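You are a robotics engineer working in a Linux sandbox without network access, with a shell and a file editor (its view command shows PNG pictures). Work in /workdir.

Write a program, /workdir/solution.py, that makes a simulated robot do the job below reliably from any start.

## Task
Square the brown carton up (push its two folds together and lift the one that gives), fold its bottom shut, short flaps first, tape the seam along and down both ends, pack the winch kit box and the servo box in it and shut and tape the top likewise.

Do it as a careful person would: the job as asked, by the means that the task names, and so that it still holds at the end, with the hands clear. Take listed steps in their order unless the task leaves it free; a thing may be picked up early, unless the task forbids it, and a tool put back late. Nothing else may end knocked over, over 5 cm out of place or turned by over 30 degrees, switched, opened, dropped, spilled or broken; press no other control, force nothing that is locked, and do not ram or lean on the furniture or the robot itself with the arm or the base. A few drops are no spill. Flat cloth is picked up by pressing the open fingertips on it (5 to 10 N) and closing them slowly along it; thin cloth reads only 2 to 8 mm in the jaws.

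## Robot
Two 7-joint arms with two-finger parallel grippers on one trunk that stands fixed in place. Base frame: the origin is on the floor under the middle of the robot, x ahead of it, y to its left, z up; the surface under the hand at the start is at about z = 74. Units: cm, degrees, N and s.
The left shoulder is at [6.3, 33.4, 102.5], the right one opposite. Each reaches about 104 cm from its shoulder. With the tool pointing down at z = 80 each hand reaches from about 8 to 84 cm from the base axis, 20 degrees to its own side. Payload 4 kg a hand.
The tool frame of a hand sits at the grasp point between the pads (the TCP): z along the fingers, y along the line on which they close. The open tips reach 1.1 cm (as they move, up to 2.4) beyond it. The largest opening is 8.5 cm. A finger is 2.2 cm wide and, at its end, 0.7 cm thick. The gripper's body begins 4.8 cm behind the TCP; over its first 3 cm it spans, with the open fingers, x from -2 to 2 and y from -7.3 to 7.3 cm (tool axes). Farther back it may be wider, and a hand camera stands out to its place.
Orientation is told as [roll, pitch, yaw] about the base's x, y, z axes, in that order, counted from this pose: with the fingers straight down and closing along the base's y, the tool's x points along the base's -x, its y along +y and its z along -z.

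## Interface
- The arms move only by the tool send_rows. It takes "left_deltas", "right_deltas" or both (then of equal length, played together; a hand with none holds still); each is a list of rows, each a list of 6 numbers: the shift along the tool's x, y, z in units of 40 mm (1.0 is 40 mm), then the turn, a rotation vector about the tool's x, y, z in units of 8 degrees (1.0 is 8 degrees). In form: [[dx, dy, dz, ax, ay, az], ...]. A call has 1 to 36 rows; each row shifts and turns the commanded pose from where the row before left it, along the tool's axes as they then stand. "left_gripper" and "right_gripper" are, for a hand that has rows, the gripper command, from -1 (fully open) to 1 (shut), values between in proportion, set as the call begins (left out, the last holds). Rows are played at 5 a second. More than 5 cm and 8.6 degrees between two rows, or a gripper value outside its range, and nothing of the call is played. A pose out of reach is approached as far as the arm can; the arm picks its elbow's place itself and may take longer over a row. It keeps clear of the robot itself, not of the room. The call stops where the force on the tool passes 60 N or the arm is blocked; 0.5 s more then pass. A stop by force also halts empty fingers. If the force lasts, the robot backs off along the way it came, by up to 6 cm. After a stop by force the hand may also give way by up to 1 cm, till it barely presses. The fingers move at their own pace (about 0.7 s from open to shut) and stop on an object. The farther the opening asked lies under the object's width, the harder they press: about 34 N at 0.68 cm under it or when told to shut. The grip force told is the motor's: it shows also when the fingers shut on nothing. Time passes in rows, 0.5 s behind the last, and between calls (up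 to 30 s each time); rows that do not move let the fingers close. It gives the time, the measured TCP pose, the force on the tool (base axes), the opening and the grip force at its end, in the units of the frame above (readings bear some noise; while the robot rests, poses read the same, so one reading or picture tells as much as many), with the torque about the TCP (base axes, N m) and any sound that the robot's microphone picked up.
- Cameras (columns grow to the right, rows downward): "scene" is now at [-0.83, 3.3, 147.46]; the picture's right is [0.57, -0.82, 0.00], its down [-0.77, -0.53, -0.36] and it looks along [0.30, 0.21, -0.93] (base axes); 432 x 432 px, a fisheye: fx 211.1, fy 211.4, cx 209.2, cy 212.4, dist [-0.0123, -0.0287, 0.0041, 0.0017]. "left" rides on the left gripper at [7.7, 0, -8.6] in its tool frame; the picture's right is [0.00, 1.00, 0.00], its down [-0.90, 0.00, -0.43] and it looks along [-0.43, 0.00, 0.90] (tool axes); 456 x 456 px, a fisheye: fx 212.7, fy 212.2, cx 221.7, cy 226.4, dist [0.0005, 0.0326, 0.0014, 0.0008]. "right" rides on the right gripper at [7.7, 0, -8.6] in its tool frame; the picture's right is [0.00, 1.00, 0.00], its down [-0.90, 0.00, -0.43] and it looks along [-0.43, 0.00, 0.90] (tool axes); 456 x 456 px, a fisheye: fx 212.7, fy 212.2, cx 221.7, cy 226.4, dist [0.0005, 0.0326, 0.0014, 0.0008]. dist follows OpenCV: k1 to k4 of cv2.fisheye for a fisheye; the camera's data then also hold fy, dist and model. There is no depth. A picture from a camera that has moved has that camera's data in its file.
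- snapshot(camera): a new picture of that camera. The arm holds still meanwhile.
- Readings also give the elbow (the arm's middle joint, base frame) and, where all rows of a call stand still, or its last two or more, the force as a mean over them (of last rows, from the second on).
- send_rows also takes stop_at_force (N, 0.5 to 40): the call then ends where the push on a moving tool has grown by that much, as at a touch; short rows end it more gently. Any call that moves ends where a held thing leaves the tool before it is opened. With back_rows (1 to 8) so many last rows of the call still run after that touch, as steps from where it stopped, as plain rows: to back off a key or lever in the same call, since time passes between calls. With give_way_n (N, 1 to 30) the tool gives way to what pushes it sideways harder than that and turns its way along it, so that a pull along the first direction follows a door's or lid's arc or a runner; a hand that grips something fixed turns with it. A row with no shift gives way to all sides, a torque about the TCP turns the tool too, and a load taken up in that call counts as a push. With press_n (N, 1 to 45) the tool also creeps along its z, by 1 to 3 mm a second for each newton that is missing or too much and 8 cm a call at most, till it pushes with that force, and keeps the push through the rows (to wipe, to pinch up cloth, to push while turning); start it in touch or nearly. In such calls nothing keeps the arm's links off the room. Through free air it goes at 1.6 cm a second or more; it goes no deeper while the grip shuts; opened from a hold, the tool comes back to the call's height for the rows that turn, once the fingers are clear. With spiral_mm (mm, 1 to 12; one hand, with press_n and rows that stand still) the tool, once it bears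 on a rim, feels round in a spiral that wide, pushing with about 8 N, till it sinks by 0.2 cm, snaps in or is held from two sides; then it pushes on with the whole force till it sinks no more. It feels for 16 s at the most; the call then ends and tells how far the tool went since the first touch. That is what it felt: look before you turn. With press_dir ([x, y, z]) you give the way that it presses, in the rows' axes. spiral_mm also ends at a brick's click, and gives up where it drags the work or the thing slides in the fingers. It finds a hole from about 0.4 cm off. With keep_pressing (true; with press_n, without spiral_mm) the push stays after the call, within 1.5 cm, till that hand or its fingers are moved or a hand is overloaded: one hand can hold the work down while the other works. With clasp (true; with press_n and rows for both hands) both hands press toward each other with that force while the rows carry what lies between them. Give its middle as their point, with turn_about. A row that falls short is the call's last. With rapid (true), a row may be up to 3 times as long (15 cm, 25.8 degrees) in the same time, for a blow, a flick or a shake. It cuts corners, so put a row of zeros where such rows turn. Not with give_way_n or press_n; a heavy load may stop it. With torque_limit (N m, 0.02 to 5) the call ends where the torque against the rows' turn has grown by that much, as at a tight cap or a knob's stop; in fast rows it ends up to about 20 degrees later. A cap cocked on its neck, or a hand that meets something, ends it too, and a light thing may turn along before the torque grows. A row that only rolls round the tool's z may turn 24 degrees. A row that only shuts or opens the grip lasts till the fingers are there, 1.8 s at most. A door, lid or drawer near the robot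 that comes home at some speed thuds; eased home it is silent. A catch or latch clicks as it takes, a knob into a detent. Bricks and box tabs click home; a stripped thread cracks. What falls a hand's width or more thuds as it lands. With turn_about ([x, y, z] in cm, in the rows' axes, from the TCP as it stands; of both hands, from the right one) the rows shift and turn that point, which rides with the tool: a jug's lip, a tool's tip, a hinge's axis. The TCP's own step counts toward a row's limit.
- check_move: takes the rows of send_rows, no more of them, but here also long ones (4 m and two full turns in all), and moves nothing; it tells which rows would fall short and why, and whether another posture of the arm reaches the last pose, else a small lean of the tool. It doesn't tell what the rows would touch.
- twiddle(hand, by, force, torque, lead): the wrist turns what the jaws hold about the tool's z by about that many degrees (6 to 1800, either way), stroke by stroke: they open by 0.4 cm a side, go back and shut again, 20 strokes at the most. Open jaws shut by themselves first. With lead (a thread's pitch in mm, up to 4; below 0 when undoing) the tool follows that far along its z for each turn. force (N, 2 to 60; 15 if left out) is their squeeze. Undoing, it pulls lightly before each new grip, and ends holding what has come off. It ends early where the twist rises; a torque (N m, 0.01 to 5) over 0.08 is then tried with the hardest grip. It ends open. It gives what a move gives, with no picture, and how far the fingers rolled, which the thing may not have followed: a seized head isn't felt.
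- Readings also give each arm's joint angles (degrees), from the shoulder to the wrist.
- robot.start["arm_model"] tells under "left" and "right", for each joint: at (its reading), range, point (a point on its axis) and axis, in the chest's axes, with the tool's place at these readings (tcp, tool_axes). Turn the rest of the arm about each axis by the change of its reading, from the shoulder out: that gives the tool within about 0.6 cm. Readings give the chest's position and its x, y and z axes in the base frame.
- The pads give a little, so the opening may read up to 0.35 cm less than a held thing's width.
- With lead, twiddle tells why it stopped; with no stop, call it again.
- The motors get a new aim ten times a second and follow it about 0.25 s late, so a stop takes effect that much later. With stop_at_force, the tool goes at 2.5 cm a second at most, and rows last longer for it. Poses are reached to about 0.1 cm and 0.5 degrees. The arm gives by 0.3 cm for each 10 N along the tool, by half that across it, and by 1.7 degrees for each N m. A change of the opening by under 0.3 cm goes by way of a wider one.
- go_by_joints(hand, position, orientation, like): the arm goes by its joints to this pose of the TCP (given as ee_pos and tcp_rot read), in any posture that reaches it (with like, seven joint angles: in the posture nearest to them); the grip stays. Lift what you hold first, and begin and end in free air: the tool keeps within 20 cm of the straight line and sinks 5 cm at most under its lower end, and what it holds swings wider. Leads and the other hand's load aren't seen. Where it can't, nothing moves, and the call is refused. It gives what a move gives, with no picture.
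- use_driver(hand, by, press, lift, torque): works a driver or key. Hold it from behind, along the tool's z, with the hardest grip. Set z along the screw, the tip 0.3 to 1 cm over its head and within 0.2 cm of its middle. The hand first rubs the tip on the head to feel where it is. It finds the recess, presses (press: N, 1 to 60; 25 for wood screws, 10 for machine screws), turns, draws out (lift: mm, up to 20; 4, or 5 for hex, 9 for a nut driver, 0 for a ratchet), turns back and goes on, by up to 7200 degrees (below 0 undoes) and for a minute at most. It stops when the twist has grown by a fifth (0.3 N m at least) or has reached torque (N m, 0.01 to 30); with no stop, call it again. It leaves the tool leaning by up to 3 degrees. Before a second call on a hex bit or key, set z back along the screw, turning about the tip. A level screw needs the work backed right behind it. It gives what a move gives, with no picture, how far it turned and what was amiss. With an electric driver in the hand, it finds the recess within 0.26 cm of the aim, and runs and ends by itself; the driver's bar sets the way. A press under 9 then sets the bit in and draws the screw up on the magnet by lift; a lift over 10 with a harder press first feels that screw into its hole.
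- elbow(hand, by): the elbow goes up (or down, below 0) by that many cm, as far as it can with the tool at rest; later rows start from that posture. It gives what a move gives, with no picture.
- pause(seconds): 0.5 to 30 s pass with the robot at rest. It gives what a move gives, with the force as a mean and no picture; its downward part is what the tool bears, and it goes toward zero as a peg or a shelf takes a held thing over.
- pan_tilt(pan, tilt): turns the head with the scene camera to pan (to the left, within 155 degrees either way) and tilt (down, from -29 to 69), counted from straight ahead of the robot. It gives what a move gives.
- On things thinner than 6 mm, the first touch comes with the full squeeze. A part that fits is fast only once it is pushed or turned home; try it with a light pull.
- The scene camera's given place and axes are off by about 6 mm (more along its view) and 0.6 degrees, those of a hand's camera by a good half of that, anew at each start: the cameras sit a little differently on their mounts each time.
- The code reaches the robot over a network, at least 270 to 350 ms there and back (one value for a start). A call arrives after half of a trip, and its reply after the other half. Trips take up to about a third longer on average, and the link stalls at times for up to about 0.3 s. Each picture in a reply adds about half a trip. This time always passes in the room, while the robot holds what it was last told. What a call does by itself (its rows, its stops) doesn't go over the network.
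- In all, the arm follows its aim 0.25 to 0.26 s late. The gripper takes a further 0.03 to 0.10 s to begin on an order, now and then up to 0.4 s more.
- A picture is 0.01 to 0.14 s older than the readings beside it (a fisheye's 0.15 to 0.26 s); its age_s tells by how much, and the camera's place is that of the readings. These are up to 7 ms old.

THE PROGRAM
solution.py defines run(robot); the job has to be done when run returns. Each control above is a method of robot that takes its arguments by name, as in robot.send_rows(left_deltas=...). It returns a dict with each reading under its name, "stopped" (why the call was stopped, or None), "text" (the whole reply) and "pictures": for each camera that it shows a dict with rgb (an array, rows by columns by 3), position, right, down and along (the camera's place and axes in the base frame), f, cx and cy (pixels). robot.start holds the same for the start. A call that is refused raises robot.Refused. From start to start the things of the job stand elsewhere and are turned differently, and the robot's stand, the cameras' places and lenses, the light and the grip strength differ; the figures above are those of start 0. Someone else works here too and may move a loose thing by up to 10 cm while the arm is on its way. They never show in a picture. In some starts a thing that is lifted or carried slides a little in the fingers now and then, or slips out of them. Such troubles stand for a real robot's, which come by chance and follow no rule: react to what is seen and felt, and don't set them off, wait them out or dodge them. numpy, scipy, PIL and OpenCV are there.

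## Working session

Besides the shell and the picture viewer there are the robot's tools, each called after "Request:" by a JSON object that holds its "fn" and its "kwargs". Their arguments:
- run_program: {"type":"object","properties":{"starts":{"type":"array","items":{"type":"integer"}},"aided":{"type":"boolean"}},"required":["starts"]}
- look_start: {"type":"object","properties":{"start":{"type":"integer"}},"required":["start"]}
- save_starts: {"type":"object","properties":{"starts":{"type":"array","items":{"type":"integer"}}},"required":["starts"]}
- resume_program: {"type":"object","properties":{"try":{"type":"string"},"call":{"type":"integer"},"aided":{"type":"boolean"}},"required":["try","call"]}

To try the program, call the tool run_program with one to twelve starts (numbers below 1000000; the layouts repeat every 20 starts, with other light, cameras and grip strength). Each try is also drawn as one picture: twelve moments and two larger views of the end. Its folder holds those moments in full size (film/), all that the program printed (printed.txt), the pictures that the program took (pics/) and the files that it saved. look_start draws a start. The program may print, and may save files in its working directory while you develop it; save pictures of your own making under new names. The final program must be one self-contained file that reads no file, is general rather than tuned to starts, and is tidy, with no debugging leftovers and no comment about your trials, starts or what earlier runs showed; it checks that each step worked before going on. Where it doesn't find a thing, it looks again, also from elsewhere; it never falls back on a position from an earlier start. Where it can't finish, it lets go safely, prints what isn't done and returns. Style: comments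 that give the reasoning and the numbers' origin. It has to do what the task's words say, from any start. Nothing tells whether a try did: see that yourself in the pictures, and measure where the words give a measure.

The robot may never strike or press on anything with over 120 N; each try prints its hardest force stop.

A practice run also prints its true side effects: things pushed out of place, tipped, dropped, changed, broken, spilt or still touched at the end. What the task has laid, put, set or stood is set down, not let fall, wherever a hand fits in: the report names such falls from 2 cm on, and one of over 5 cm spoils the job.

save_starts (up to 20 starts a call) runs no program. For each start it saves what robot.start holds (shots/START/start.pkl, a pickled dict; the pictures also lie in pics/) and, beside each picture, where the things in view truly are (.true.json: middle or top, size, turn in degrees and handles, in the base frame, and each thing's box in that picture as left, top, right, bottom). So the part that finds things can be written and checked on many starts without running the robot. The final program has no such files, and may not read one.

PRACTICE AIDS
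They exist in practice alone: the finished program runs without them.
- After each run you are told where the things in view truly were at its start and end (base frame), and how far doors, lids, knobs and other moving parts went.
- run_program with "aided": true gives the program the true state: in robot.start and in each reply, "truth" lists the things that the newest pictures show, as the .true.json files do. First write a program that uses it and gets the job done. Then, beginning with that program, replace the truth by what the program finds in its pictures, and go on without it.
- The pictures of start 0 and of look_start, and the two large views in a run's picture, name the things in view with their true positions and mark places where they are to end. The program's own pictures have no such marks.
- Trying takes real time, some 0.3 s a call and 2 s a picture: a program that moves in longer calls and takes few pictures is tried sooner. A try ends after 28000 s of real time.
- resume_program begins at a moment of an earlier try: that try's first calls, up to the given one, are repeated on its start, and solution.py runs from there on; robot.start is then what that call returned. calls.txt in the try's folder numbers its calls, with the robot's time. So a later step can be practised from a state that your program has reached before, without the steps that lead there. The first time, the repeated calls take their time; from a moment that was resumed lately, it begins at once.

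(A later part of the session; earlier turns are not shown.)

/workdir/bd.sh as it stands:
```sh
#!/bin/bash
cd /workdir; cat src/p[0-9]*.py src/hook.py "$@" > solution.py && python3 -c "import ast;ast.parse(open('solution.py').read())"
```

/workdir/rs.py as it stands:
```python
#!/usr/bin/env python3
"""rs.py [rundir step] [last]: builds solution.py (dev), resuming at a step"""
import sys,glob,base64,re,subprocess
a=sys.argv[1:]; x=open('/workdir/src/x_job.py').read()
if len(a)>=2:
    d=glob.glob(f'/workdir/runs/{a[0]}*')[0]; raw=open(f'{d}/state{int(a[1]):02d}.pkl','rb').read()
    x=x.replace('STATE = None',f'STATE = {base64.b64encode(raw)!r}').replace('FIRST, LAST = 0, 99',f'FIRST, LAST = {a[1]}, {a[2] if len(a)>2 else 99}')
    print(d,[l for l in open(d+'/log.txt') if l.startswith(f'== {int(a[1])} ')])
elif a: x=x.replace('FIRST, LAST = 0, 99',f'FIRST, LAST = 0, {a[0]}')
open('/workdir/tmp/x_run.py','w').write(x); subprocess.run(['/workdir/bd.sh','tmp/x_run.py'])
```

```bash
cd /workdir && cat src/p5*.py src/hook.py src/x_job.py
```

```text
# ------------------------------------------------- poses at the carton and gun

TIP = vec(0, 0, 2.4)                  # the end of the shut fingers, in tool axes
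TIP_EDGE = vec(-1.1, 0, 2.4)          # its edge on the side away from the camera
FOLD = 18.5                           # from the flat carton's middle to a fold
SEAM_YAW = 12.0                       # the gun's handle then passes inside the right shoulder


def outward(place, hand, walls):
    """The way from the carton's middle to this hand's one of its long or short walls."""
    way = place.across if walls == "long" else place.along
    return way if way[1] * SIDE[hand] > 0 else -way


def flap_pose(hinge, inward, angle, radius, lean, clear=0.0):
    """Shut fingertips on the outside of a flap that is folded inward by angle."""
    along, out = Z * cos(angle) + inward * sin(angle), Z * sin(angle) - inward * cos(angle)
    R = leaning(inward, lean)
    return putting(hinge + along * radius + out * (CARD / 2 + clear + 1.1 * abs(R[:, 0] @ out)),
                   R, TIP)


class Opening:
    """Both hands' poses while the flat tube opens and its short walls rise by an angle.

    way runs from the fold that gives to the backed one. The backing finger draws the tube
    9 cm along as it opens, so that its middle stays where it is.
    """

    GAP, LEAN = 4.5, 25.0

    def __init__(self, fold, way):
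        self.fold, self.way = fold, way

    @staticmethod
    def drawn(angle):
        return float(np.interp(angle, [20, 110], [0, 9]))

    def foot(self, angle):
        return self.fold - self.way * self.drawn(angle)

    def clearing(self):
        """The backing hand's way out from under the overhanging wall."""
        return [shifted(self.backing(112), 4 * self.way + 1.5 * Z),
                putting(self.fold + 6 * self.way + 14 * Z, leaning(-self.way, 25), TIP)]

    def backing(self, angle):
        """Leaning by 5 degrees, the finger touches the lower layer only and leaves the upper one
        free to rise; later it leans out of the overhanging wall's way."""
        lean = np.interp(angle, [70, 110], [5, 40])
        out = np.interp(angle, [45, 90, 115], [0, 0.35, 1])
        up = np.interp(angle, [0, 30], [-0.04, 0.1]) + 2.2 * sin(lean)
        return putting(self.foot(angle) + self.way * out + Z * up, leaning(-self.way, lean), TIP_EDGE)

    def lifting(self, angle):
        """Half-open fingers astride the rising fold: the outer one pushes the short wall and the
        inner one bears on the top wall, so the fold cannot slip out from between them."""
        way = self.way
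        crease = (self.foot(angle) - 22 * way + Z * CARD / 2
                  + WIDTH * (Z * sin(angle) - way * cos(angle)))
        below, slope = self.GAP * sin(self.LEAN) - CARD / 2, max(angle, 90 - self.LEAN)
        pad_end = crease - Z * below + way * (below * cos(slope) - CARD / 2) / sin(slope)
        # Short of square, a push on the top wall would lock the tube; beyond, it opens it.
        play = np.interp(angle, [85, 112], [0.5, -0.15])
        R = frame(way * sin(self.LEAN) - Z * cos(self.LEAN), X - way * way[0])
        outer = -np.sign(R[:, 1] @ way) * self.GAP / 2
        return putting(pad_end + play * Z, R, vec(0, outer, tip_length(self.GAP)))


CLASP_GAP = 5.0                       # wide enough for the two tips to steady the carton
LEVEL_CLASP = {LEFT: (180, 15), RIGHT: (0, 0)}    # the roll and sway that suit each wrist


def clasp_pose(middle, axis, hand, half, roll, sway):
    """Half-open fingertips on a wall; the camera is rolled about axis from straight up.

    Both tips stay on the wall however the hand slants about its y. It slants so that the wrist
    rises over what lies on the table, and sways forward, away from its own shoulder.
    """
    out = axis * SIDE[hand]
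    R = rot(axis, roll) @ frame(-out, Z)
    slant = np.clip((35 * Z + sway * np.cross(axis, Z)) @ R[:, 0], -36, 36)
    return putting(middle + out * (half + 1.1 * abs(sin(slant))), R @ rot(Y, -slant),
                   Z * tip_length(CLASP_GAP))


# The gun is held at the head of its handle, as near to its roller as can be. Leaning over the
# roll, the pads lie aslant and grip a longer piece of the handle; beyond 30 degrees the camera
# would touch the hub. All in the gun's own axes.
GRASP = vec(-5.0, -1.7, 3.5)
GRIP = DOWN @ rot(Y, 30) @ rot(Z, 180)
ROLLER, ROLLER_RADIUS = vec(14.1, -5.05, 2.9), 1.2
HANDLE = 2.2


def gun_axes(yaw, slope=0.0, roll=0.0):
    """It points down by slope; a roll of 90 degrees stands it upright, roller below."""
    return rot(Z, yaw) @ rot(Y, slope) @ rot(X, roll)


class HeldGun:
    """How the gun sits in the hand. A pose of the gun is that of its roller."""

    def __init__(self, slide=0.0, droop=0.0):
        self.axes = rot(Y, -droop) @ GRIP
        self.roller = self.axes.T @ (ROLLER - GRASP + slide * X)

    def hand(self, gun):
        return putting(gun.p, gun.R @ self.axes, self.roller)

    def gun(self, hand):
        return Pose(hand.p + hand.R @ self.roller, hand.R @ self.axes.T)


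def raising(gun, bench):
    """Poses of the gun from lying flat to hanging on edge, to the right of the carton.

    Lifted flat, its weight would twist it between the pads with 0.3 N m, more than a weak grip
    bears. So its head stays on the table while it is drawn round, to bring the wrist within
    reach, and rolled on edge.
    """
    flat = gun.point(*ROLLER)
    foot = vec(min(flat[0], bench.x + 16), bench.y - 35, TABLE)
    poses = [Pose(flat, gun_axes(gun.yaw))]
    for slope, roll in ((2, 0), (6, 18), (11, 36), (16, 54), (20, 70)):
        R = gun_axes(-36, slope, roll)
        lean = vec(R[2, 2], math.hypot(R[0, 2], R[1, 2]))
        # It bears on the corner of its side plate first, then on the roller's rim.
        poses.append(Pose(foot + (max(lean @ (2.9, 0.5), lean @ (2.4, 1.2)) - 0.1) * Z, R))
    return poses + [Pose(foot + vec(-3, 4, 26), gun_axes(-36, 45, 85))]


class Seam:
    """Poses of the upright gun at a shut carton; s runs along the seam, away from the robot."""

    def __init__(self, place, top):
        self.yaw, self.middle = place.yaw, place.point(up=top)
        self.along, self.across = place.along, place.across

    def pose(self, s, up, slope):
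        return Pose(self.middle + self.along * s + Z * up, gun_axes(self.yaw, slope, 90))

    def where(self, gun):
        """The roller's s and its height over the carton's top."""
        return (gun.p - self.middle) @ self.along, gun.p[2] - self.middle[2]


def outline(place, half_along, half_across):
    return np.array([place.point(a * half_along, b * half_across)[:2]
                     for a, b in ((1, 1), (1, -1), (-1, -1), (-1, 1))], np.float32)


def glide(start, goal, count):
    """Places from start to goal, both included."""
    return [Place(*place) for place in np.linspace(start, goal, count)]


# ======================= DEV HOOK =======================
import pickle, time as _time, traceback, base64
np.set_printoptions(precision=2, suppress=True, linewidth=200)
def log(*a): print(*a, file=open('log.txt', 'a'))
class Spy:
    def __init__(s, r, n0=0):
        s._r = r; s.start = r.start; s.Refused = r.Refused; s.n = n0; s.last = r.start; s.tag = ''; s.truth = {}; s.seen = {}; s.verbose = True
        if 'arm_model' not in s.start: s.start = dict(s.start); s.start.update(ARM0)
    def __getattr__(s, name):
        f = getattr(s._r, name)
        def g(**k):
            try: r = f(**k)
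            except s.Refused as e: log('REFUSED', name, e); raise
            s.n += 1
            if 'left_ee_pos' in r: s.last = r
            if name == 'snapshot':
                tr = r.get('truth'); tr = tr['things'] if isinstance(tr, dict) else tr
                T = {t['name']: t for t in tr or []}; s.truth.update(T); s.seen = T
                pic = r['pictures'][k['camera']]
                if k['camera'] == 'scene': log(f'  #{s.n} look', truth_line({a: b for a, b in T.items() if a.startswith('brown')}))
                pickle.dump(dict(pic=pic, truth=T, cam=k['camera'], tag=s.tag, reading={a: b for a, b in s.last.items() if a.startswith(('left_', 'right_', 'time'))}), open(f"v{s.n:03d}_{s.tag}_{k['camera']}.pkl", 'wb'))
            elif s.verbose:
                hs = [h for h in BOTH if h + '_deltas' in k or k.get('hand') == h]
                o = ' '.join(f'{a}={b}' for a, b in k.items() if a in ('press_n', 'stop_at_force', 'clasp', 'keep_pressing'))
                t = f"  #{s.n} {r.get('time_s', 0):.0f}s {name[:4]}{len(k.get(hs[0] + '_deltas', [])) if hs else ''} {o}"
                for h in hs:
                    t += f" {h[0].upper()}{np.round(r[h + '_ee_pos'], 1).tolist()} F{r[h + '_wrist_force']} g{r[h + '_finger_gap']} q{np.round(r[h + '_joint angles']).astype(int).tolist()}".replace(', ', ',')
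                ex = [l for l in r.get('text', '').split('\n') if l.strip() and not l.startswith(('left_', 'right_', 'time_s', 'chest', 'head', 'truth', 'left joints', 'right joints', 'stops so far'))]
                log(t, ('!! ' + ' | '.join(ex)[:230]) if ex else '')
            return r
        return g
def truth_line(T):
    s = ''
    for n, t in sorted(T.items()):
        if 'now' in t and n.startswith('brown') and abs(t['now']) > 2: s += n.replace('brown carton ', '').replace(' flap', '').replace('bottom', 'B').replace('top', 'T').replace(' wall', 'W').replace(' ', '') + f"={t['now']:.0f} "
    for n in ('brown carton', 'red tape gun', 'winch kit box', 'servo box'):
        if n in T: t = T[n]; s += f"| {n[:3]} {t['centre']} y{t['yaw']:.0f} t{t['tilt']} "
    return s
ARM0={'arm_model': {'left': {'at': [0.3, 34.49, -42.75, 70.79, 22.79, 83.01, 139.45], 'range': [[-175.0, 175.0], [-126.0, 126.0], [-175.0, 175.0], [2.0, 145.0], [-175.0, 175.0], [-117.0, 117.0], [-175.0, 175.0]], 'point': [[6.0, 33.0, -12.84], [6.0, 33.54, 0.0], [17.92, 34.11, 17.34], [29.47, 33.58, 34.92], [44.84, 19.67, 32.64], [52.82, 12.83, 31.35], [52.81, 12.81, 14.6]], 'axis': [[0.0, 0.0, -1.0], [0.0053, 1.0, 0.0], [0.5663, -0.003, 0.8242], [0.5634, 0.7313, -0.3844], [0.7544, -0.645, -0.1215], [0.6498, 0.7601, 0.0], [0.0001, -0.0001, -1.0]], 'slides': [False, False, False, False, False, False, False], 'tcp': [52.81, 12.81, 0.4], 'tool_axes': [[-1.0, -0.0004, -0.0001], [-0.0004, 1.0, -0.0001], [0.0001, -0.0001, -1.0]]}, 'right': {'at': [-39.38, 32.76, -79.32, 84.62, 32.15, 88.76, 141.26], 'range': [[-175.0, 175.0], [-126.0, 126.0], [-175.0, 175.0], [2.0, 145.0], [-175.0, 175.0], [-117.0, 117.0], [-175.0, 175.0]], 'point': [[6.0, -33.0, -12.84], [5.66, -33.42, 0.0], [14.05, -41.13, 17.69], [22.52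, -47.93, 35.72], [38.44, -34.46, 35.63], [46.69, -27.82, 35.41], [46.7, -27.8, 18.66]], 'axis': [[0.0, 0.0, 1.0], [0.6344, 0.773, 0.0], [-0.4182, 0.3433, -0.841], [-0.5212, 0.6675, 0.5317], [-0.7799, -0.6256, 0.0209], [-0.6257, 0.78, -0.0003], [-0.0008, -0.0002, 1.0]], 'slides': [False, False, False, False, False, False, False], 'tcp': [46.71, -27.8, 4.46], 'tool_axes': [[-1.0, 0.0, -0.0008], [0.0, 1.0, 0.0002], [0.0008, 0.0002, -1.0]]}}, 'chest position': [0.0, -0.01, 102.48]}
import sys as _sys, types as _types
_m = _sys.modules['sol'] = _types.ModuleType('sol')
for _c in (Pose, Place, Shape, Box): _c.__module__ = 'sol'; setattr(_m, _c.__name__, _c)
import sys as _sys, types as _types
_m = _sys.modules['sol'] = _types.ModuleType('sol')
for _c in (Pose, Place, Shape, Box, HeldGun): _c.__module__ = 'sol'; setattr(_m, _c.__name__, _c)
STATE = None
FIRST, LAST = 0, 99
def print(*a, **k):
    import builtins
    if 'file' in k: builtins.print(*a, **k)
    else: log('PRINT', *a)
def run(robot):
    r = Spy(robot)
    job = Job.__new__(Job)
    if STATE:
        st = pickle.loads(base64.b64decode(STATE)); r.n = st['n']
        job.hands = Hands(r); job.eyes = Eyes.__new__(Eyes); job.eyes.hands = job.hands
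        job.__dict__.update(st['job']); job.eyes.error, job.eyes.table = st['eyes']; job.hands.loaded = st['loaded']
    else: job.__init__(r)
    def spy_find(forms, guess, least, sight):
        t0 = _time.process_time(); fits = []
        for m in ('fit', 'search'):
            def wrapit(f, m=m):
                def g(*a):
                    x = f(*a); fits.append(f'{m[0]}{x.share:.2f}'); return x
                return g
            setattr(sight, m, wrapit(getattr(Sight, m).__get__(sight)))
        name = next(iter(forms.values())).name
        try: form, p = Job.find(job, forms, guess, least, sight)
        except Trouble: log(f'  SEE#{r.n} {name} NOT FOUND', *fits, ' TRUE', truth_line(r.seen)); raise
        log(f'  SEE#{r.n} {name} [{form}] {p.x:.2f},{p.y:.2f},{p.yaw:.1f}', *fits, f't{_time.process_time()-t0:.1f}  TRUE', truth_line(r.seen))
        return form, p
    job.find = spy_find
    for i, (name, step) in enumerate(job.steps()):
        if not FIRST <= i <= LAST: continue
        r.tag = f's{i:02d}'
        pickle.dump(dict(n=r.n, job={k: v for k, v in job.__dict__.items() if k not in ('hands', 'eyes', 'find') and not callable(v)}, eyes=(job.eyes.error, job.eyes.table), loaded=job.hands.loaded), open(f'state{i:02d}.pkl', 'wb'))
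        log(f'== {i} {name} call {r.n} t={r.last.get("time_s", 0):.0f}')
        try: ok = job.attempt(step)
        except Exception as e: ok = False; log(traceback.format_exc())
        if not ok:
            log('FAILED', name)
            for c in Eyes.CAMERAS: job.hands.picture(c)
            log(truth_line(r.truth)); return
    log(f'== END t={r.last.get("time_s", 0):.0f}', truth_line(r.truth))
```

```bash
cd /workdir && sed -n 1,380p src/p6*.py
```

```text
# ------------------------------------------------------------------- the job

class Job:
    """The steps. Each checks its own result, and each can be begun again after a mishap."""

    def __init__(self, robot):
        self.hands = Hands(robot)
        self.eyes = Eyes(self.hands)
        self.tries = 0                # how often the present step has failed
        self.pan = None
        self.edge = None              # x of the table's front edge
        self.bench = None             # where the carton is worked on
        self.carton = None
        self.forms = {0: flat_carton()}   # how the carton may look now, by what each look means
        self.form = 0
        self.on_flaps = True          # it stands on its open flaps, bottom up
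        self.boxes = {}               # the places of those not yet packed
        self.gun = self.gun_home = None
        self.held = HeldGun()
        self.put_back = None          # puts down what a hand holds

    # ---- looking

    def watch_pose(self, hand):
        """Up at the side, where the camera sees the carton past the fingers."""
        ahead = (0, -7, 6)[self.tries % 3]
        return Pose(self.bench.point(up=34) + vec(ahead, 24 * SIDE[hand], 0),
                    leaning(-SIDE[hand] * Y, 40))

    def turn_head(self):
        """Each new try looks from elsewhere."""
        pan = (-10, 12, -32)[self.tries % 3]
        if pan != self.pan:
            self.hands.call("pan_tilt", pan=pan, tilt=55)
            self.pan = pan

    def watch(self, *hands):
        self.turn_head()
        self.hands.reach({hand: [self.watch_pose(hand)] for hand in hands or BOTH})

    def withdraw(self, by, height=31):
        """Each hand moves off by its shift and rises over the flaps."""
        goals = {}
        for hand, shift in by.items():
            off = shifted(self.hands.aim[hand], shift)
            goals[hand] = [off, Pose(at_height(off.p, max(off.p[2], TABLE + height)), off.R)]
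        self.hands.move(goals, step=3)

    def find(self, forms, guess, least, sight):
        """Looks near a thing's last place, then on the whole table; gives its form and place."""
        for near in [guess, None] if guess else [None]:
            fits = {form: sight.fit(shape, near) if near else sight.search(shape)
                    for form, shape in forms.items()}
            form = max(fits, key=lambda form: fits[form].evidence * abs(fits[form].share))
            if fits[form].share >= least:
                return form, fits[form].place
        raise Trouble(f"the {forms[form].name} is not seen as it should be")

    def find_carton(self, guess=None, sight=None):
        guess = guess or self.carton
        self.form, place = self.find(self.forms, guess, 0.6, sight or self.eyes.look())
        self.carton = place.turned_near(guess.yaw if guess else 90)
        return self.carton

    def find_box(self, box, sight):
        name = box.shape.name
        self.boxes[name] = self.find({0: box.shape}, self.boxes.get(name), 0.15, sight)[1]
        return self.boxes[name]

    def find_gun(self, sight):
        self.gun = self.find({0: GUN}, self.gun, 0.45, sight)[1]
        return self.gun

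    def still_there(self, *cameras):
        """A last look before touching the carton: somebody may have moved it meanwhile."""
        before = self.carton
        now = self.find_carton(sight=self.eyes.look(*cameras))
        if now.distance(before) > 1.5 or abs(now.yaw - before.yaw) > 6:
            raise Trouble("the carton has been moved")

    def survey(self):
        self.turn_head()
        ahead, aside = ((40, 0), (50, -10), (34, 7))[self.tries % 3]
        self.hands.reach({LEFT: [Pose(vec(ahead, 26 + aside, TABLE + 32), leaning(-Y, 12))],
                          RIGHT: [Pose(vec(ahead, -48 - aside, TABLE + 32), leaning(Y, 12))]})
        sight = self.eyes.look()
        self.eyes.align_scene(sight, self.forms[0], self.find_carton(sight=sight))
        self.find_carton(sight=sight)
        self.find_gun(sight)
        for box in (WINCH, SERVO):
            self.find_box(box, sight)
        self.edge = sight.table_edge()
        # Near the edge, for the gun needs room behind the carton; nearer than 37 the arm
        # folds up too far. The carton needs 24 cm from its middle to the gun's to turn round.
        self.bench = Place(float(np.clip(self.edge + 14, 37, 46)), max(-14.0, self.gun.y + 24), 90.0)

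    # ---- the boxes

    def box_grasp(self, box, place, ahead=0.0):
        """Across the box, 2.2 cm down its sides; its middle lies ahead toward the camera."""
        return putting(place.point(up=box.height - 2.2), frame(-Z, place.along),
                       vec(ahead, 0, tip_length(box.width)))

    def pick(self, box, ahead, onward):
        """Takes a box with the left hand; onward gives the later poses for a grasp's place."""
        hands, name = self.hands, box.shape.name

        def plan(place):
            grasp = self.box_grasp(box, place, ahead)
            # From aside, on a side within easy reach, the camera sees the box without glare.
            aside = min((8 * place.along, 12 * place.across, -12 * place.across),
                        key=lambda by: np.linalg.norm(grasp.p + by - self.bench.point(along=40)))
            return [shifted(grasp, 14 * Z + aside), grasp] + onward(place)

        for _ in range(4):
            seen = self.boxes[name]
            place = max((seen.turned_near(0), seen.turned_near(180)),
                        key=lambda way: hands.lasting(LEFT, plan(way))[0] + 12 * cos(way.yaw))
            hands.reach({LEFT: plan(place)}, {LEFT: box.width + 2.4})
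            if self.find_box(box, self.eyes.look("scene", LEFT)).distance(seen) < 2.5:
                break
        place = self.boxes[name].turned_near(place.yaw)
        grasp = self.box_grasp(box, place, ahead)
        hands.move({LEFT: [shifted(grasp, 10 * Z), shifted(grasp, 4 * Z)]})
        if hands.move({LEFT: grasp}, step=0.5, stop_at_force=5):
            raise Trouble(f"a finger met the {name}")
        # A box that has been dropped may lie on its narrow side.
        self.grip(LEFT, (box.height - 0.5, box.width + 0.5), name)

        def put_back():
            here = hands.aim[LEFT]
            hands.move({LEFT: [Pose(at_height(pose.p, TABLE + 26), pose.R) for pose in (here, grasp)]
                        + [shifted(grasp, 6 * Z)]}, step=3)
            self.set_down(LEFT, grasp, box.width + 2)

        self.put_back = put_back
        return place

    def grip(self, hand, widths, name):
        self.hands.jaws({hand: SHUT})
        if not widths[0] < self.hands.gap(hand) < widths[1]:
            raise Trouble(f"the {name} is not in the fingers")
        self.hands.loaded.add(hand)

    def set_down(self, hand, pose, gap):
        """Lowers the load till it bears, and lets go. One that has slid in the fingers or tipped
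        hangs up to 4 cm lower, and a firmer push sets it level."""
        hands = self.hands
        hands.move({hand: shifted(pose, 5 * Z)}, step=0.5, stop_at_force=5)
        if hands.pose(hand).p[2] > pose.p[2] + 5.5:
            raise Trouble("something is in the way of setting down")
        hands.move({hand: shifted(pose, 0.8 * Z)}, step=0.3, stop_at_force=8)
        if hands.force(hand)[2] < 4:
            hands.move({hand: shifted(pose, -1.2 * Z)}, step=0.15, stop_at_force=3)
        hands.loaded.discard(hand)
        hands.jaws({hand: gap})

    def free_spot(self, box, zone):
        """The nearest place on bare table where the box and the fingers round it have room."""
        here = self.boxes[box.shape.name]
        grid = level_grid((self.edge, self.bench.x + 19), (self.bench.y, 42), TABLE, 1.0)
        free = np.any([np.isin(view.classes(grid), (PLAIN, BRIGHT, SHADE))
                       for view in self.eyes.look("scene", LEFT).views], axis=0).astype(np.uint8)
        other = next(place for place in self.boxes.values() if place is not here)
        for shape, value in ((outline(here, box.length / 2 + 2, box.width / 2 + 2), 1),
                             (outline(other, WINCH.length / 2, WINCH.width / 2), 0), (zone, 0)):
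            cv2.fillConvexPoly(free, np.rint(shape - grid[0, 0, :2]).astype(np.int32)[:, ::-1], value)
        room = cv2.distanceTransform(np.pad(free, 1), cv2.DIST_L2, 5)[1:-1, 1:-1]
        lack = np.maximum(box.length / 2 + 3 - room, 0)
        cost = 30 * lack + np.linalg.norm(grid - here.point(), axis=2)
        x, y, _ = grid[np.unravel_index(cost.argmin(), cost.shape)]
        return Place(x, y, here.yaw)

    def make_room(self):
        """Sets the boxes aside where they lie in the way of the flat carton or the left finger."""
        goal = self.flat_goal()
        shapes = [outline(place, FOLD + 1, TUBE + 1) for place in glide(self.carton, goal, 5)[1:]]
        zone = cv2.convexHull(np.vstack(shapes + [outline(goal, FOLD + 5, 4)]))[:, 0]
        for box in (WINCH, SERVO):
            name = box.shape.name
            if not cv2.intersectConvexConvex(
                    zone, outline(self.boxes[name], box.length / 2, box.width / 2))[0]:
                continue
            spot = self.free_spot(box, zone)
            place = self.pick(box, 0, lambda way: [self.box_grasp(box, spot._replace(yaw=way.yaw))])
            start, end = (self.box_grasp(box, at._replace(yaw=place.yaw)) for at in (place, spot))
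            self.hands.move({LEFT: [shifted(start, 6 * Z), shifted(end, 6 * Z)]}, step=2)
            self.set_down(LEFT, end, box.width + 2)
            self.boxes[name] = spot
            self.withdraw({LEFT: 5 * Z}, 17)
            self.watch(LEFT)

    # ---- squaring up

    def flat_goal(self):
        """Flat, it needs more room from the gun: a finger has to get behind its fold."""
        return self.bench._replace(y=max(self.bench.y + 1.5, self.gun.y + FOLD + 12))

    def lay_straight(self):
        """Slides the flat carton to the bench under two fingertips."""
        hands, goal = self.hands, self.flat_goal()

        def tips(hand, place, up):
            out = outward(place, hand, "short")
            return putting(place.point(up=up) + 12 * out, leaning(-out, 0), TIP)

        for _ in range(4):
            if self.carton.distance(goal) < 2 and abs(self.carton.yaw - goal.yaw) < 4:
                return
            hands.reach({hand: [tips(hand, self.carton, 18), tips(hand, self.carton, 1),
                                tips(hand, goal, 1)] for hand in BOTH}, dict.fromkeys(BOTH, SHUT))
            self.still_there()
            start = self.carton
            hands.move({hand: tips(hand, start, 3) for hand in BOTH})
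            hands.move({hand: tips(hand, start, 0.5) for hand in BOTH}, step=0.3, stop_at_force=3)
            hands.play({hand: [hands.aim[hand]] * 4 for hand in BOTH}, press_n=11)
            hands.follow({hand: [tips(hand, place, 1) for place in glide(start, goal, 30)]
                          for hand in BOTH}, press_n=11)
            self.withdraw(dict.fromkeys(BOTH, 2 * Z), 18)
            self.find_carton(guess=goal)
        raise Trouble("the flat carton did not follow")

    def push_fold(self, hand, way, *stages):
        """Feels for the fold, then pushes it in and lifts it: a rise and a force for each stage."""
        hands = self.hands
        if not hands.shift({hand: 5 * way}, step=0.3, stop_at_force=4):
            raise Trouble("the carton's fold was not felt")
        for rise, force in stages:
            here = hands.aim[hand]
            hands.press(hand, between(here, shifted(here, rise * Z), 0.25), way, force)

    def break_creases(self, tube, lifter, backer):
        """One fingertip backs a fold; the other hand pushes the opposite fold in and lifts it."""
        hands, way, back = self.hands, tube.way, tube.backing(0)
        push = putting(tube.fold - way * (2 * FOLD + 2) + 0.87 * Z, leaning(way, 7), TIP_EDGE)
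        astride = shifted(tube.lifting(7), -2 * way)
        hands.reach({lifter: [shifted(push, 17 * Z), push, astride, tube.lifting(70),
                              tube.lifting(135)],
                     backer: [shifted(back, 17 * Z), back, tube.backing(70)] + tube.clearing()},
                    dict.fromkeys(BOTH, SHUT))
        self.still_there()
        down = {backer: shifted(back, 1.2 * way), lifter: push}
        hands.move({hand: shifted(pose, 2.5 * Z) for hand, pose in down.items()})
        if hands.move(down, step=0.4, stop_at_force=6) and hands.pose(backer).p[2] > back.p[2] + 0.3:
            raise Trouble("a finger came down on the carton")
        hands.move({backer: back, lifter: push}, step=0.5)
        # The creases break at about 25 N, and only under an upright finger; once they are open,
        # a light push keeps the fold on it. Let go, the fold stays some 3 cm up.
        self.push_fold(lifter, way, (2.5, 28), (3.5, 8))
        hands.shift({lifter: -2.5 * Z - 2.5 * way}, step=0.7)
        hands.move({lifter: [shifted(hands.aim[lifter], 4 * Z), shifted(astride, 6 * Z)]},
                   {lifter: Opening.GAP})
        hands.move({lifter: astride}, step=1)
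        self.push_fold(lifter, way, (4.3, 9))

    def square_up(self):
        """Card springs back: only when bent on to about 135 degrees does the tube rest square."""
        hands, angle = self.hands, self.form
        if angle >= 80:
            return
        if angle == 0:
            self.make_room()
            self.lay_straight()
            # Which fold gives does not show; if one has twice refused, the other is tried.
            self.carton = self.carton.turned_near(-90 if self.tries == 2 else 90)
        way = self.carton.along
        backer, lifter = BOTH if way[1] > 0 else BOTH[::-1]
        if angle == 0:
            tube = Opening(self.carton.point(FOLD), way)
            self.break_creases(tube, lifter, backer)
        else:
            tube = Opening(self.carton.point(LENGTH / 2 + Opening.drawn(angle)), way)
            ready = {backer: shifted(tube.backing(angle), 1.5 * way),
                     lifter: shifted(tube.lifting(angle - 12), Z - way)}
            hands.reach({backer: [shifted(ready[backer], 22 * Z), ready[backer]] + tube.clearing(),
                         lifter: [shifted(ready[lifter], 14 * Z), ready[lifter], tube.lifting(135)]},
                        {backer: SHUT, lifter: Opening.GAP})
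            self.still_there()
            hands.move(ready, step=1.5)
        self.forms = {0: flat_carton(), **{a: lying_carton(a) for a in (25, 45, 62, 74, 90)}}
        self.carton = Place(*(tube.fold - 19 * way)[:2], self.carton.yaw)
        angles = np.arange(max(angle - 6, 24), 113, 2.5)
        if hands.move({backer: list(map(tube.backing, angles)),
                       lifter: list(map(tube.lifting, angles))}, stop_at_force=25):
            raise Trouble("the carton did not open")
        aside, above = tube.clearing()
        hands.play({lifter: [tube.lifting(a) for a in range(113, 121)],
                    backer: between(hands.aim[backer], aside, 0.8)})
        hands.move({backer: above})
        hands.play({lifter: [tube.lifting(a) for a in np.arange(121, 141, 1.2)]}, stop_at_force=12)
        hands.move({lifter: [tube.lifting(a) for a in range(130, 84, -2)]})
        self.withdraw({lifter: 3 * Z - 2 * way, backer: 2 * way}, 26)
        self.watch()
        self.find_carton()
        if self.form < 80:
            raise Trouble(f"the carton sprang back to {self.form} degrees")

    # ---- turning

    def carry(self, walls, heights, goal, roll, grips, arrived=lambda: None):
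        """Clasps the carton between two walls, rolls it in the air and sets it down at goal.

        The hands begin and end at the two heights; grips gives each hand's first roll and sway.
        """
        hands, start = self.hands, self.carton
        half = (WIDTH if walls == "long" else LENGTH) / 2 + CARD / 2

        def pose(hand, place, up, rolled, clear=0.0):
            first, sway = grips[hand]
            return clasp_pose(place.point(up=up), outward(place, LEFT, walls), hand,
                              half + clear, first + rolled, sway)

        # No corner is more than 16 cm from the axis of a roll.
        high = 17.5 if roll else heights[0] + 1.5
        way = ([(place, up, 0) for place, up in zip(glide(start, goal, 10),
                                                    np.linspace(heights[0], high, 10))]
               + [(goal, high, part) for part in np.linspace(0, roll, abs(roll) // 5 + 1)[1:]]
               + [(goal, up, roll) for up in np.r_[np.linspace(high, heights[1] + 1, 7),
                                                   heights[1] + vec(0.7, 0.4, 0.15, -0.1)]])
        off = [(goal, heights[1], roll, 3), (goal, 27, roll, 4)]
        hands.reach({hand: [pose(hand, *stage) for stage in
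                            [(start, 27, 0, 3), way[0] + (3,)] + way[::4] + off]
                     for hand in (RIGHT, LEFT)}, dict.fromkeys(BOTH, CLASP_GAP))
        self.still_there()
        hands.move({hand: pose(hand, *way[0], 3) for hand in BOTH}, step=2.5)
        hands.move({hand: pose(hand, *way[0], -1.5) for hand in BOTH}, step=0.4, stop_at_force=2.5)
        hands.play({hand: [hands.aim[hand]] * 4 for hand in BOTH}, clasp=True, press_n=8)
        spans = [np.linalg.norm(at(LEFT).p - at(RIGHT).p)
                 for at in (hands.pose, lambda hand: pose(hand, *way[0]))]
        if abs(spans[0] - spans[1]) > 1.5:
            raise Trouble("the carton is not between the hands")
        paths = {hand: [pose(hand, *stage) for stage in way] for hand in BOTH}
        try:
            hands.follow(paths, clasp=True, press_n=8)
        except Trouble:
            last = nearest(paths[RIGHT], hands.pose(RIGHT))
            hands.follow({hand: path[last::-1] for hand, path in paths.items()},
                         clasp=True, press_n=8)
            raise
        self.carton = goal
        arrived()
        hands.shift({hand: 3 * outward(goal, hand, walls) for hand in BOTH}, step=0.7)
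        hands.move({hand: pose(hand, *off[1]) for hand in BOTH}, step=3)
        self.watch()
        self.find_carton()

    def expect(self, short=0.0, long=0.0):
        """From now on the standing carton's upper flaps are folded by these angles."""
        self.forms = {"standing": standing_carton(self.on_flaps, short, long)}

    def stand_up(self):
        """A quarter turn stands the tube on one end's flaps, with the other end's flaps up."""
        if self.form != "standing":
            self.forms = {"lying": lying_carton(), "standing": standing_carton(True)}
            self.carry("short", (WIDTH / 2, TUBE), self.bench, 90, LEVEL_CLASP)
        if self.form != "standing":
            raise Trouble("the carton does not stand")
        self.expect()

    def turn_over(self):
        """Half a turn onto the taped bottom, square to the robot and not too near it. Held
        2.5 cm from the open rim, it starts and ends high enough for the hands."""
        def arrived():
            self.on_flaps = False
            self.expect()

        if self.on_flaps:
            self.carry("long", (FLAP + 2.5, rim_height(False) - 2.5),
                       Place(max(self.bench.x, 41), self.bench.y, 0.0), -180,
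                       {LEFT: (220, 28), RIGHT: (180, 10)}, arrived)

    def swivel(self, yaw):
        """Turns the standing carton on the spot by a long flap, so both hands face a flap."""
        # The flap in hand goes between the side that faces the robot and the right side.
        hands, start, goal = self.hands, self.carton.turned_near(-40), self.bench._replace(yaw=yaw)

        def pinch(place):
            return Pose(place.point(0, -WIDTH / 2, rim_height(self.on_flaps) + 4.5),
                        frame(-Z, place.along))
```

```bash
cd /workdir && sed -n 380,720p src/p6*.py
```

```text
                        frame(-Z, place.along))

        path = [pinch(place) for place in glide(start, goal, 30)]
        hands.reach({RIGHT: [shifted(path[0], 12 * Z)] + path[::4]}, {RIGHT: 5.5})
        self.still_there()
        hands.move({RIGHT: shifted(path[0], 6 * Z)})
        if hands.move({RIGHT: path[0]}, step=0.5, stop_at_force=4):
            raise Trouble("a finger met the flap's edge")
        hands.jaws({RIGHT: SHUT})
        hands.play({RIGHT: path})
        self.carton = goal
        hands.jaws({RIGHT: 4})
        self.withdraw({RIGHT: 7 * Z})
        self.watch()
        if abs(self.find_carton().yaw - yaw) > 8 or self.carton.distance(goal) > 3:
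            raise Trouble("the carton did not follow")

    # ---- flaps

    def fold(self, walls, radius, leans, angle, rests):
        """Folds two opposite flaps at once, so that their pushes on the light carton cancel.

        rests gives the short and the long flaps' angles before and after, by these flaps' own.
        """
        hands, carton = self.hands, self.carton
        half = (WIDTH if walls == "long" else LENGTH) / 2
        rim = rim_height(self.on_flaps) + (0.1 if walls == "long" else -0.25)

        def poses(hand, angles, clear=0.0):
            out = outward(carton, hand, walls)
            return [flap_pose(carton.point(up=rim) + out * half, -out, a, radius,
                              np.interp(a, [100, 165], leans), clear) for a in angles]

        ready = {hand: poses(hand, [0], 3)[0] for hand in BOTH}
        hands.reach({hand: [shifted(ready[hand], 9 * Z), ready[hand]] + poses(hand, [90, angle])
                     for hand in (RIGHT, LEFT)}, dict.fromkeys(BOTH, SHUT))
        self.still_there()
        self.forms = {key: standing_carton(self.on_flaps, *flaps) for key, flaps in rests.items()}
        hands.move(ready, step=2)
        angles = np.linspace(0, angle, int(angle / 4.6))
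        jammed = hands.move({hand: poses(hand, angles) for hand in BOTH}, stop_at_force=14)
        reached = min(angles[nearest(poses(hand, angles), hands.pose(hand))] for hand in BOTH)
        # Back the way they came, as far as the flaps spring up.
        back = np.linspace(reached, max(reached - 70, 0), 10)
        hands.move({hand: poses(hand, back) for hand in BOTH})
        self.withdraw({hand: 3 * Z + 3 * outward(carton, hand, walls) for hand in BOTH})
        self.watch()
        self.find_carton()
        if jammed and reached < angle - 12 or not self.form:
            raise Trouble(f"the {walls} flaps did not go down")
        self.expect(*rests[self.form])

    def fold_short(self):
        """They spring back by 64 degrees; from 160 they rest flat, under the long flaps' way."""
        self.fold("short", 5.5, (20, 3), 171, {a: (a, 0) for a in (0, 95)})

    def fold_long(self):
        """They stop on the short flaps and spring back to 50 degrees."""
        self.fold("long", 5.0, (30, 30), 96, {a: (95, a) for a in (0, 45)})

    def spread_flaps(self):
        """Bends the long flaps outward: hand and camera are a little wider than the carton."""
        hands, carton = self.hands, self.carton

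        def tip(hand, out, up):
            way = outward(carton, hand, "long")
            return putting(carton.point(up=rim_height(False) + up) + out * way, leaning(-way, 25), TIP)

        hands.reach({hand: [tip(hand, 8, 17), tip(hand, 4, 5), tip(hand, 8, 5)]
                     for hand in (RIGHT, LEFT)}, dict.fromkeys(BOTH, SHUT))
        self.still_there()
        hands.move({hand: tip(hand, 4, 9) for hand in BOTH})
        # Pushed out by 21 degrees, they rest at 11 and give 1.5 cm a side.
        hands.move({hand: [tip(hand, 4, 5), tip(hand, 8, 5), tip(hand, 5, 5), tip(hand, 5, 9)]
                    for hand in BOTH}, step=0.6)
        self.withdraw(dict.fromkeys(BOTH, 2 * Z))
        self.watch()
        self.expect(0, -11)
        self.find_carton()

    # ---- packing

    def pack(self, box, on):
        """Sets a box crosswise in the middle, where the short flaps can swing down past it."""
        hands = self.hands
        # The hand spans 5.5 cm behind the fingers and 8.4 toward the camera: centre that span.
        ahead = 1.45

        def inside(way):
            place = self.carton._replace(yaw=self.carton.yaw + 90).turned_near(way)
            pose = shifted(self.box_grasp(box, place, ahead), (CARD + on) * Z)
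            return [Pose(at_height(pose.p, TABLE + 26), pose.R), pose]

        def carry(place):
            """Up and beside the carton. The camera then turns to the side that it is nearer to."""
            grasp = self.box_grasp(box, place, ahead)
            return ([shifted(grasp, 7 * Z), Pose(self.bench.point(along=27, up=26), grasp.R)]
                    + inside(math.copysign(90, wrap(place.yaw))))

        def packed():
            """Whether a patch of the box's colour, a quarter of its top, shows in the carton."""
            sight = self.eyes.look()
            self.find_carton(sight=sight)
            return sight.colour_inside(box.shape.colour, self.carton) > box.length * box.width / 8

        if not (self.tries and packed()):
            place = self.pick(box, ahead, carry)
            hands.move({LEFT: carry(place)[:2]}, step=2)
            self.find_carton(sight=self.eyes.look("scene", RIGHT))
            over, down = carry(place)[2:]
            hands.move({LEFT: over}, step=2, turn=6)
            self.set_down(LEFT, down, box.width + 1.2)
            hands.move({LEFT: over}, step=1.5)
            self.withdraw({LEFT: 0 * Z})
            self.watch()
            if not packed():
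                raise Trouble(f"the {box.shape.name} is not seen in the carton")

    # ---- the tape gun

    def seam(self):
        return Seam(self.carton, rim_height(self.on_flaps) + 0.3)

    def gun_path(self, poses, step, turn):
        return through(self.hands.aim[RIGHT], *map(self.held.hand, poses),
                       step=step, turn=turn, pivot=self.held.roller)

    def steer(self, poses, step=3.0, turn=6.0, **options):
        """Moves the gun through these poses of its own."""
        return self.hands.play({RIGHT: self.gun_path(poses, step, turn)}, **options)

    def over_seam(self):
        """Where the gun waits: 3 cm higher than the tips of the half-open flaps."""
        return self.seam().pose(10, 9, 84)

    def take_gun(self):
        hands, seam = self.hands, self.seam()
        self.held = HeldGun()
        for _ in range(4):
            seen = self.gun
            poses = raising(seen, self.bench) + [self.over_seam(), seam.pose(13, -5, 84),
                                                 seam.pose(-11, 1, 78), seam.pose(-13, -1, 12),
                                                 seam.pose(-13, -5, 55)]
            # Less aslant than at the grasp, the hand's camera sees the whole gun.
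            above = Pose(seen.point(*GRASP) + 16 * Z, gun_axes(seen.yaw, -15) @ GRIP)
            hands.reach({RIGHT: [above] + list(map(self.held.hand, poses))}, {RIGHT: 5.5})
            if self.find_gun(self.eyes.look("scene", RIGHT)).distance(seen) < 2.5:
                break
        flat, *rolled, hanging = raising(self.gun, self.bench)
        grasp = self.held.hand(flat)
        hands.move({RIGHT: shifted(grasp, 5 * Z)})
        if hands.move({RIGHT: grasp}, step=0.5, stop_at_force=5):
            raise Trouble("a finger met the tape gun")
        self.grip(RIGHT, (HANDLE - 0.4, HANDLE + 0.4), "tape gun")
        self.gun_home = self.gun_home or self.gun
        self.put_back = self.put_gun_back
        hands.picture(RIGHT)  #DEV
        self.steer(rolled, 2, 4)
        hands.picture(RIGHT)  #DEV
        self.steer([shifted(rolled[-1], 6 * Z), hanging])
        hands.picture(RIGHT)  #DEV

    def put_gun_back(self):
        hands = self.hands
        flat, *rolled, hanging = raising(self.gun_home, self.bench)
        here = self.held.gun(hands.pose(RIGHT))
        if np.linalg.norm((here.p - self.carton.point())[:2]) < 22:
            top = self.over_seam().p[2]
            self.steer([Pose(at_height(here.p, top), here.R), Pose(at_height(hanging.p, top), hanging.R)])
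        self.steer([shifted(rolled[-1], 8 * Z), shifted(rolled[-1], 4 * Z)])
        self.steer(rolled[-1:], 0.5, stop_at_force=4)
        self.steer(rolled[::-1] + [flat], 2, 4)
        hands.loaded.discard(RIGHT)
        self.gun = self.gun_home
        hands.jaws({RIGHT: 5.5})
        self.withdraw({RIGHT: 5 * Z}, 22)

    # ---- taping

    def hold_poses(self, seam):
        """Open left fingertips on the flaps, the hand leaning out of the gun's way: first a finger
        on each flap, near the seam's end; then both on the left flap, by its hinge."""
        def hold(point, inward, lean, gap):
            pose = putting(point, leaning(inward, lean), vec(1.1, 0, tip_length(gap)))
            return Pose(pose.p, pose.R @ rot(Z, 180))

        return (hold(seam.middle - 6.5 * seam.along, unit(seam.along - seam.across), 20, 8),
                hold(seam.middle + 5.8 * seam.across, -seam.across, 35, 7))

    def roller(self, seam):
        return seam.where(self.held.gun(self.hands.pose(RIGHT)))

    def bear(self, push, force):
        """Brings the roller to bear. The push builds up by only 1 mm a second for each newton
        missing, and rolling off too early would tear the tape."""
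        hands = self.hands
        if not hands.shift({RIGHT: 3.5 * push}, step=0.25, stop_at_force=2.5):
            raise Trouble("the roller did not meet the carton")
        touch = self.held.gun(hands.pose(RIGHT))
        hands.press(RIGHT, [hands.aim[RIGHT]] * 14, push, force)
        return touch

    def roll(self, seam, s, up, slope, push, force, step=0.4):
        """Rolls to s or up, whichever is given, pressing the roller on along push.

        Tells whether the tape was heard to rip off its roll, which it does every 2.3 cm.
        """
        now, before = self.roller(seam), self.hands.count("rip")
        goal = seam.pose(now[0] if s is None else s, now[1] if up is None else up, slope)
        self.hands.press(RIGHT, self.gun_path([goal], step, 3), push, force)
        return self.hands.count("rip") > before

    def lay_strip(self):
        """One strip: up the far wall, along the seam toward the robot and down the near wall.

        Tape sticks where the roller presses with about 5 N, and bridges 2 cm without. Pushed
        across its length, the gun pries the fingers open (at 3.6 cm times the grip force), so it
        points at each face as nearly as the room behind the carton allows.
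        """
        hands, seam = self.hands, self.seam()
        along, across, radius = seam.along, seam.across, ROLLER_RADIUS
        astride, aside = self.hold_poses(seam)
        leaving = [shifted(aside, 3 * Z), shifted(aside, 12 * Z + 10 * across)]
        self.steer([self.over_seam(), seam.pose(15, 9, 86)])
        hands.reach({LEFT: [shifted(astride, 12 * Z + 18 * across), shifted(astride, 12 * Z), astride,
                            aside, *leaving, self.watch_pose(LEFT)]}, {LEFT: 8})
        self.still_there()
        hands.move({LEFT: [shifted(astride, 12 * Z), shifted(astride, 6 * Z)]})
        hands.move({LEFT: astride}, step=0.4, stop_at_force=14)
        hands.press(LEFT, [hands.aim[LEFT]] * 4, -Z, 14, keep_pressing=True)

        self.steer([seam.pose(15, 9, 86), seam.pose(14.3, -5.3, 86)], 2)
        hands.heard.clear()
        far = seam.where(self.bear(-along, 7))[0] - radius + 0.1
        near = far - LENGTH - CARD
        stuck = [self.roll(seam, None, -0.5, 86, -along, 7)]
        hands.shift({RIGHT: 2.8 * Z}, step=0.5)
        hands.at_rest(RIGHT)
        self.steer([seam.pose(far - 0.4, 2.3, 82)], 0.5)
        self.bear(-Z, 8)
        self.roll(seam, far - 6.8, None, 82, -Z, 8, 0.6)

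        # These 7 cm of tape hold the flaps, so the left hand can leave the seam.
        hands.jaws({LEFT: OPEN})
        hands.shift({LEFT: 5 * Z}, step=1.5)
        hands.move({LEFT: [shifted(hands.aim[LEFT], 12 * across + 3 * Z),
                           shifted(aside, 5 * Z + 5 * across), shifted(aside, Z)]}, {LEFT: 7}, step=3)
        hands.press(LEFT, [hands.aim[LEFT]] * 7, -Z, 14, keep_pressing=True)
        hands.press(RIGHT, [hands.aim[RIGHT]] * 6, -Z, 8)
        stuck.append(self.roll(seam, near + 0.3, None, 78, -Z, 8, 0.6))

        # In a hop round the edge, past the lip that the long flaps' ends make there.
        top = self.roller(seam)[1] - radius
        hands.shift({RIGHT: 0.9 * Z}, step=0.5)
        hands.at_rest(RIGHT)
        self.steer([seam.pose(near - 1, top + 1.6, 45), seam.pose(near - 1.9, top + 0.3, 12),
                    seam.pose(near - 1.9, top - 1.4, 12)], 1.5, 5)
        self.bear(along, 7)
        stuck.append(self.roll(seam, None, top - 5.4, 12, along, 7))
        torn = hands.count("snap")

        # At a slope of about 50 degrees the blade meets the wall and cuts.
        for slope in (44, *range(49, 71, 4)):
            self.roll(seam, None, None, slope, along, 5, 1.0)
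            if hands.count("snap") > torn:
                break
        cut = hands.count("snap") > torn
        s, up = self.roller(seam)
        self.steer([seam.pose(s - 2.5, up, 55), seam.pose(near - 4, 2, 60),
                    seam.pose(near - 4, 9, 60)], 1.5, 4)
        hands.picture(RIGHT)  #DEV
        hands.move({LEFT: leaving}, step=1.5)
        self.watch(LEFT)
        return all(stuck) and cut and not torn

    def tape(self):
        goal = self.bench._replace(yaw=SEAM_YAW)
        self.forms = {a: standing_carton(self.on_flaps, 95, a) for a in (45, 90)}
        if self.carton.distance(goal) > 3.5 or abs(self.carton.yaw - goal.yaw) > 8:
            height = rim_height(self.on_flaps) - 2.5
            self.carry("long", (height, height), goal, 0, LEVEL_CLASP)
        if not self.tries:
            self.gun_home = None
        self.take_gun()
        self.find_carton(sight=self.eyes.look("scene", LEFT))
        whole = self.lay_strip()
        self.put_gun_back()
        self.watch()
        self.find_carton()
        if not whole or self.form != 90:
            raise Trouble("the strip of tape is not whole")
        self.expect(95, 90)

    # ---- the whole

    def steps(self):
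        def shut(end):
            return [(f"fold the {end}'s short flaps", self.fold_short),
                    ("turn the seam toward the robot", lambda: self.swivel(SEAM_YAW)),
                    (f"fold the {end}'s long flaps", self.fold_long),
                    (f"tape the {end}", self.tape)]

        return ([("find the things", self.survey), ("square the carton up", self.square_up),
                 ("stand the carton up", self.stand_up)]
                + shut("bottom")
                + [("turn the carton over", self.turn_over), ("spread the flaps", self.spread_flaps),
                   ("pack the winch kit box", lambda: self.pack(WINCH, 0.0)),
                   ("pack the servo box", lambda: self.pack(SERVO, WINCH.height)),
                   ("turn the short flaps toward the hands", lambda: self.swivel(-90))]
                + shut("top"))

    def let_go(self):
        """Brings both hands clear from wherever a step broke off; a load is put down first."""
        hands = self.hands
        for hand in sorted(set(BOTH) - hands.loaded):
            if hands.gap(hand) > 0.15 and hands.reading[hand + "_grip_force"] > 5:
                hands.jaws({hand: min(hands.gap(hand) + 2, OPEN)})
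            self.withdraw({hand: -4 * hands.pose(hand).R[:, 2]})
        if hands.loaded:
            self.put_back()
        if self.bench:
            self.watch()

    def attempt(self, step):
        """Does a step; after a mishap it clears the hands, looks afresh and begins again."""
        for self.tries in range(4):
            try:
                if self.tries and self.bench:
                    self.let_go()
                    self.find_carton()
                step()
                return True
            except Trouble as trouble:
                print(f"Trouble: {trouble}.")
        return False
```

```bash
cd /workdir && ./rs.py && wc -l solution.py && cat lg.py
```

```text
1727 solution.py
#!/usr/bin/env python3
"""lg.py run[_start] [steps a-b] [-v]: log digest"""
import sys,glob,re
a=[x for x in sys.argv[1:] if x!='-v']; v='-v' in sys.argv
lo,hi=(map(int,(a[1].split('-')*2)[:2]) if len(a)>1 else (0,99))
for d in sorted(glob.glob(f'/workdir/runs/{a[0]}*')):
    if '_start' in a[0] and not d.endswith(a[0]): continue
    print('#####',d[14:]); st=0
    for l in open(d+'/log.txt'):
        l=l.rstrip(); m=re.match(r'== (\d+)',l)
        if m: st=int(m[1])
        if not(lo<=st<=hi) and not l.startswith('FAILED'): continue
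        if l.startswith('  #'):
            if not v: continue
            l=re.sub(r'!! stopped: stopped in row (\d+) of (\d+)[^|]*?(grew|changed)[^|]*',r'!T\1/\2',l).replace('stop_at_force','saf').replace('press_n','pr')
        if 'SEE' in l:
            k=l.split()[1][:3]; head,t=l.split('TRUE'); parts=t.split('|')
            l=head+(parts[0] if k=='car' else '')+''.join(p for p in parts[1:] if p.strip().startswith({'car':'bro','tap':'red'}.get(k,k)))
        print(l[:250])
```

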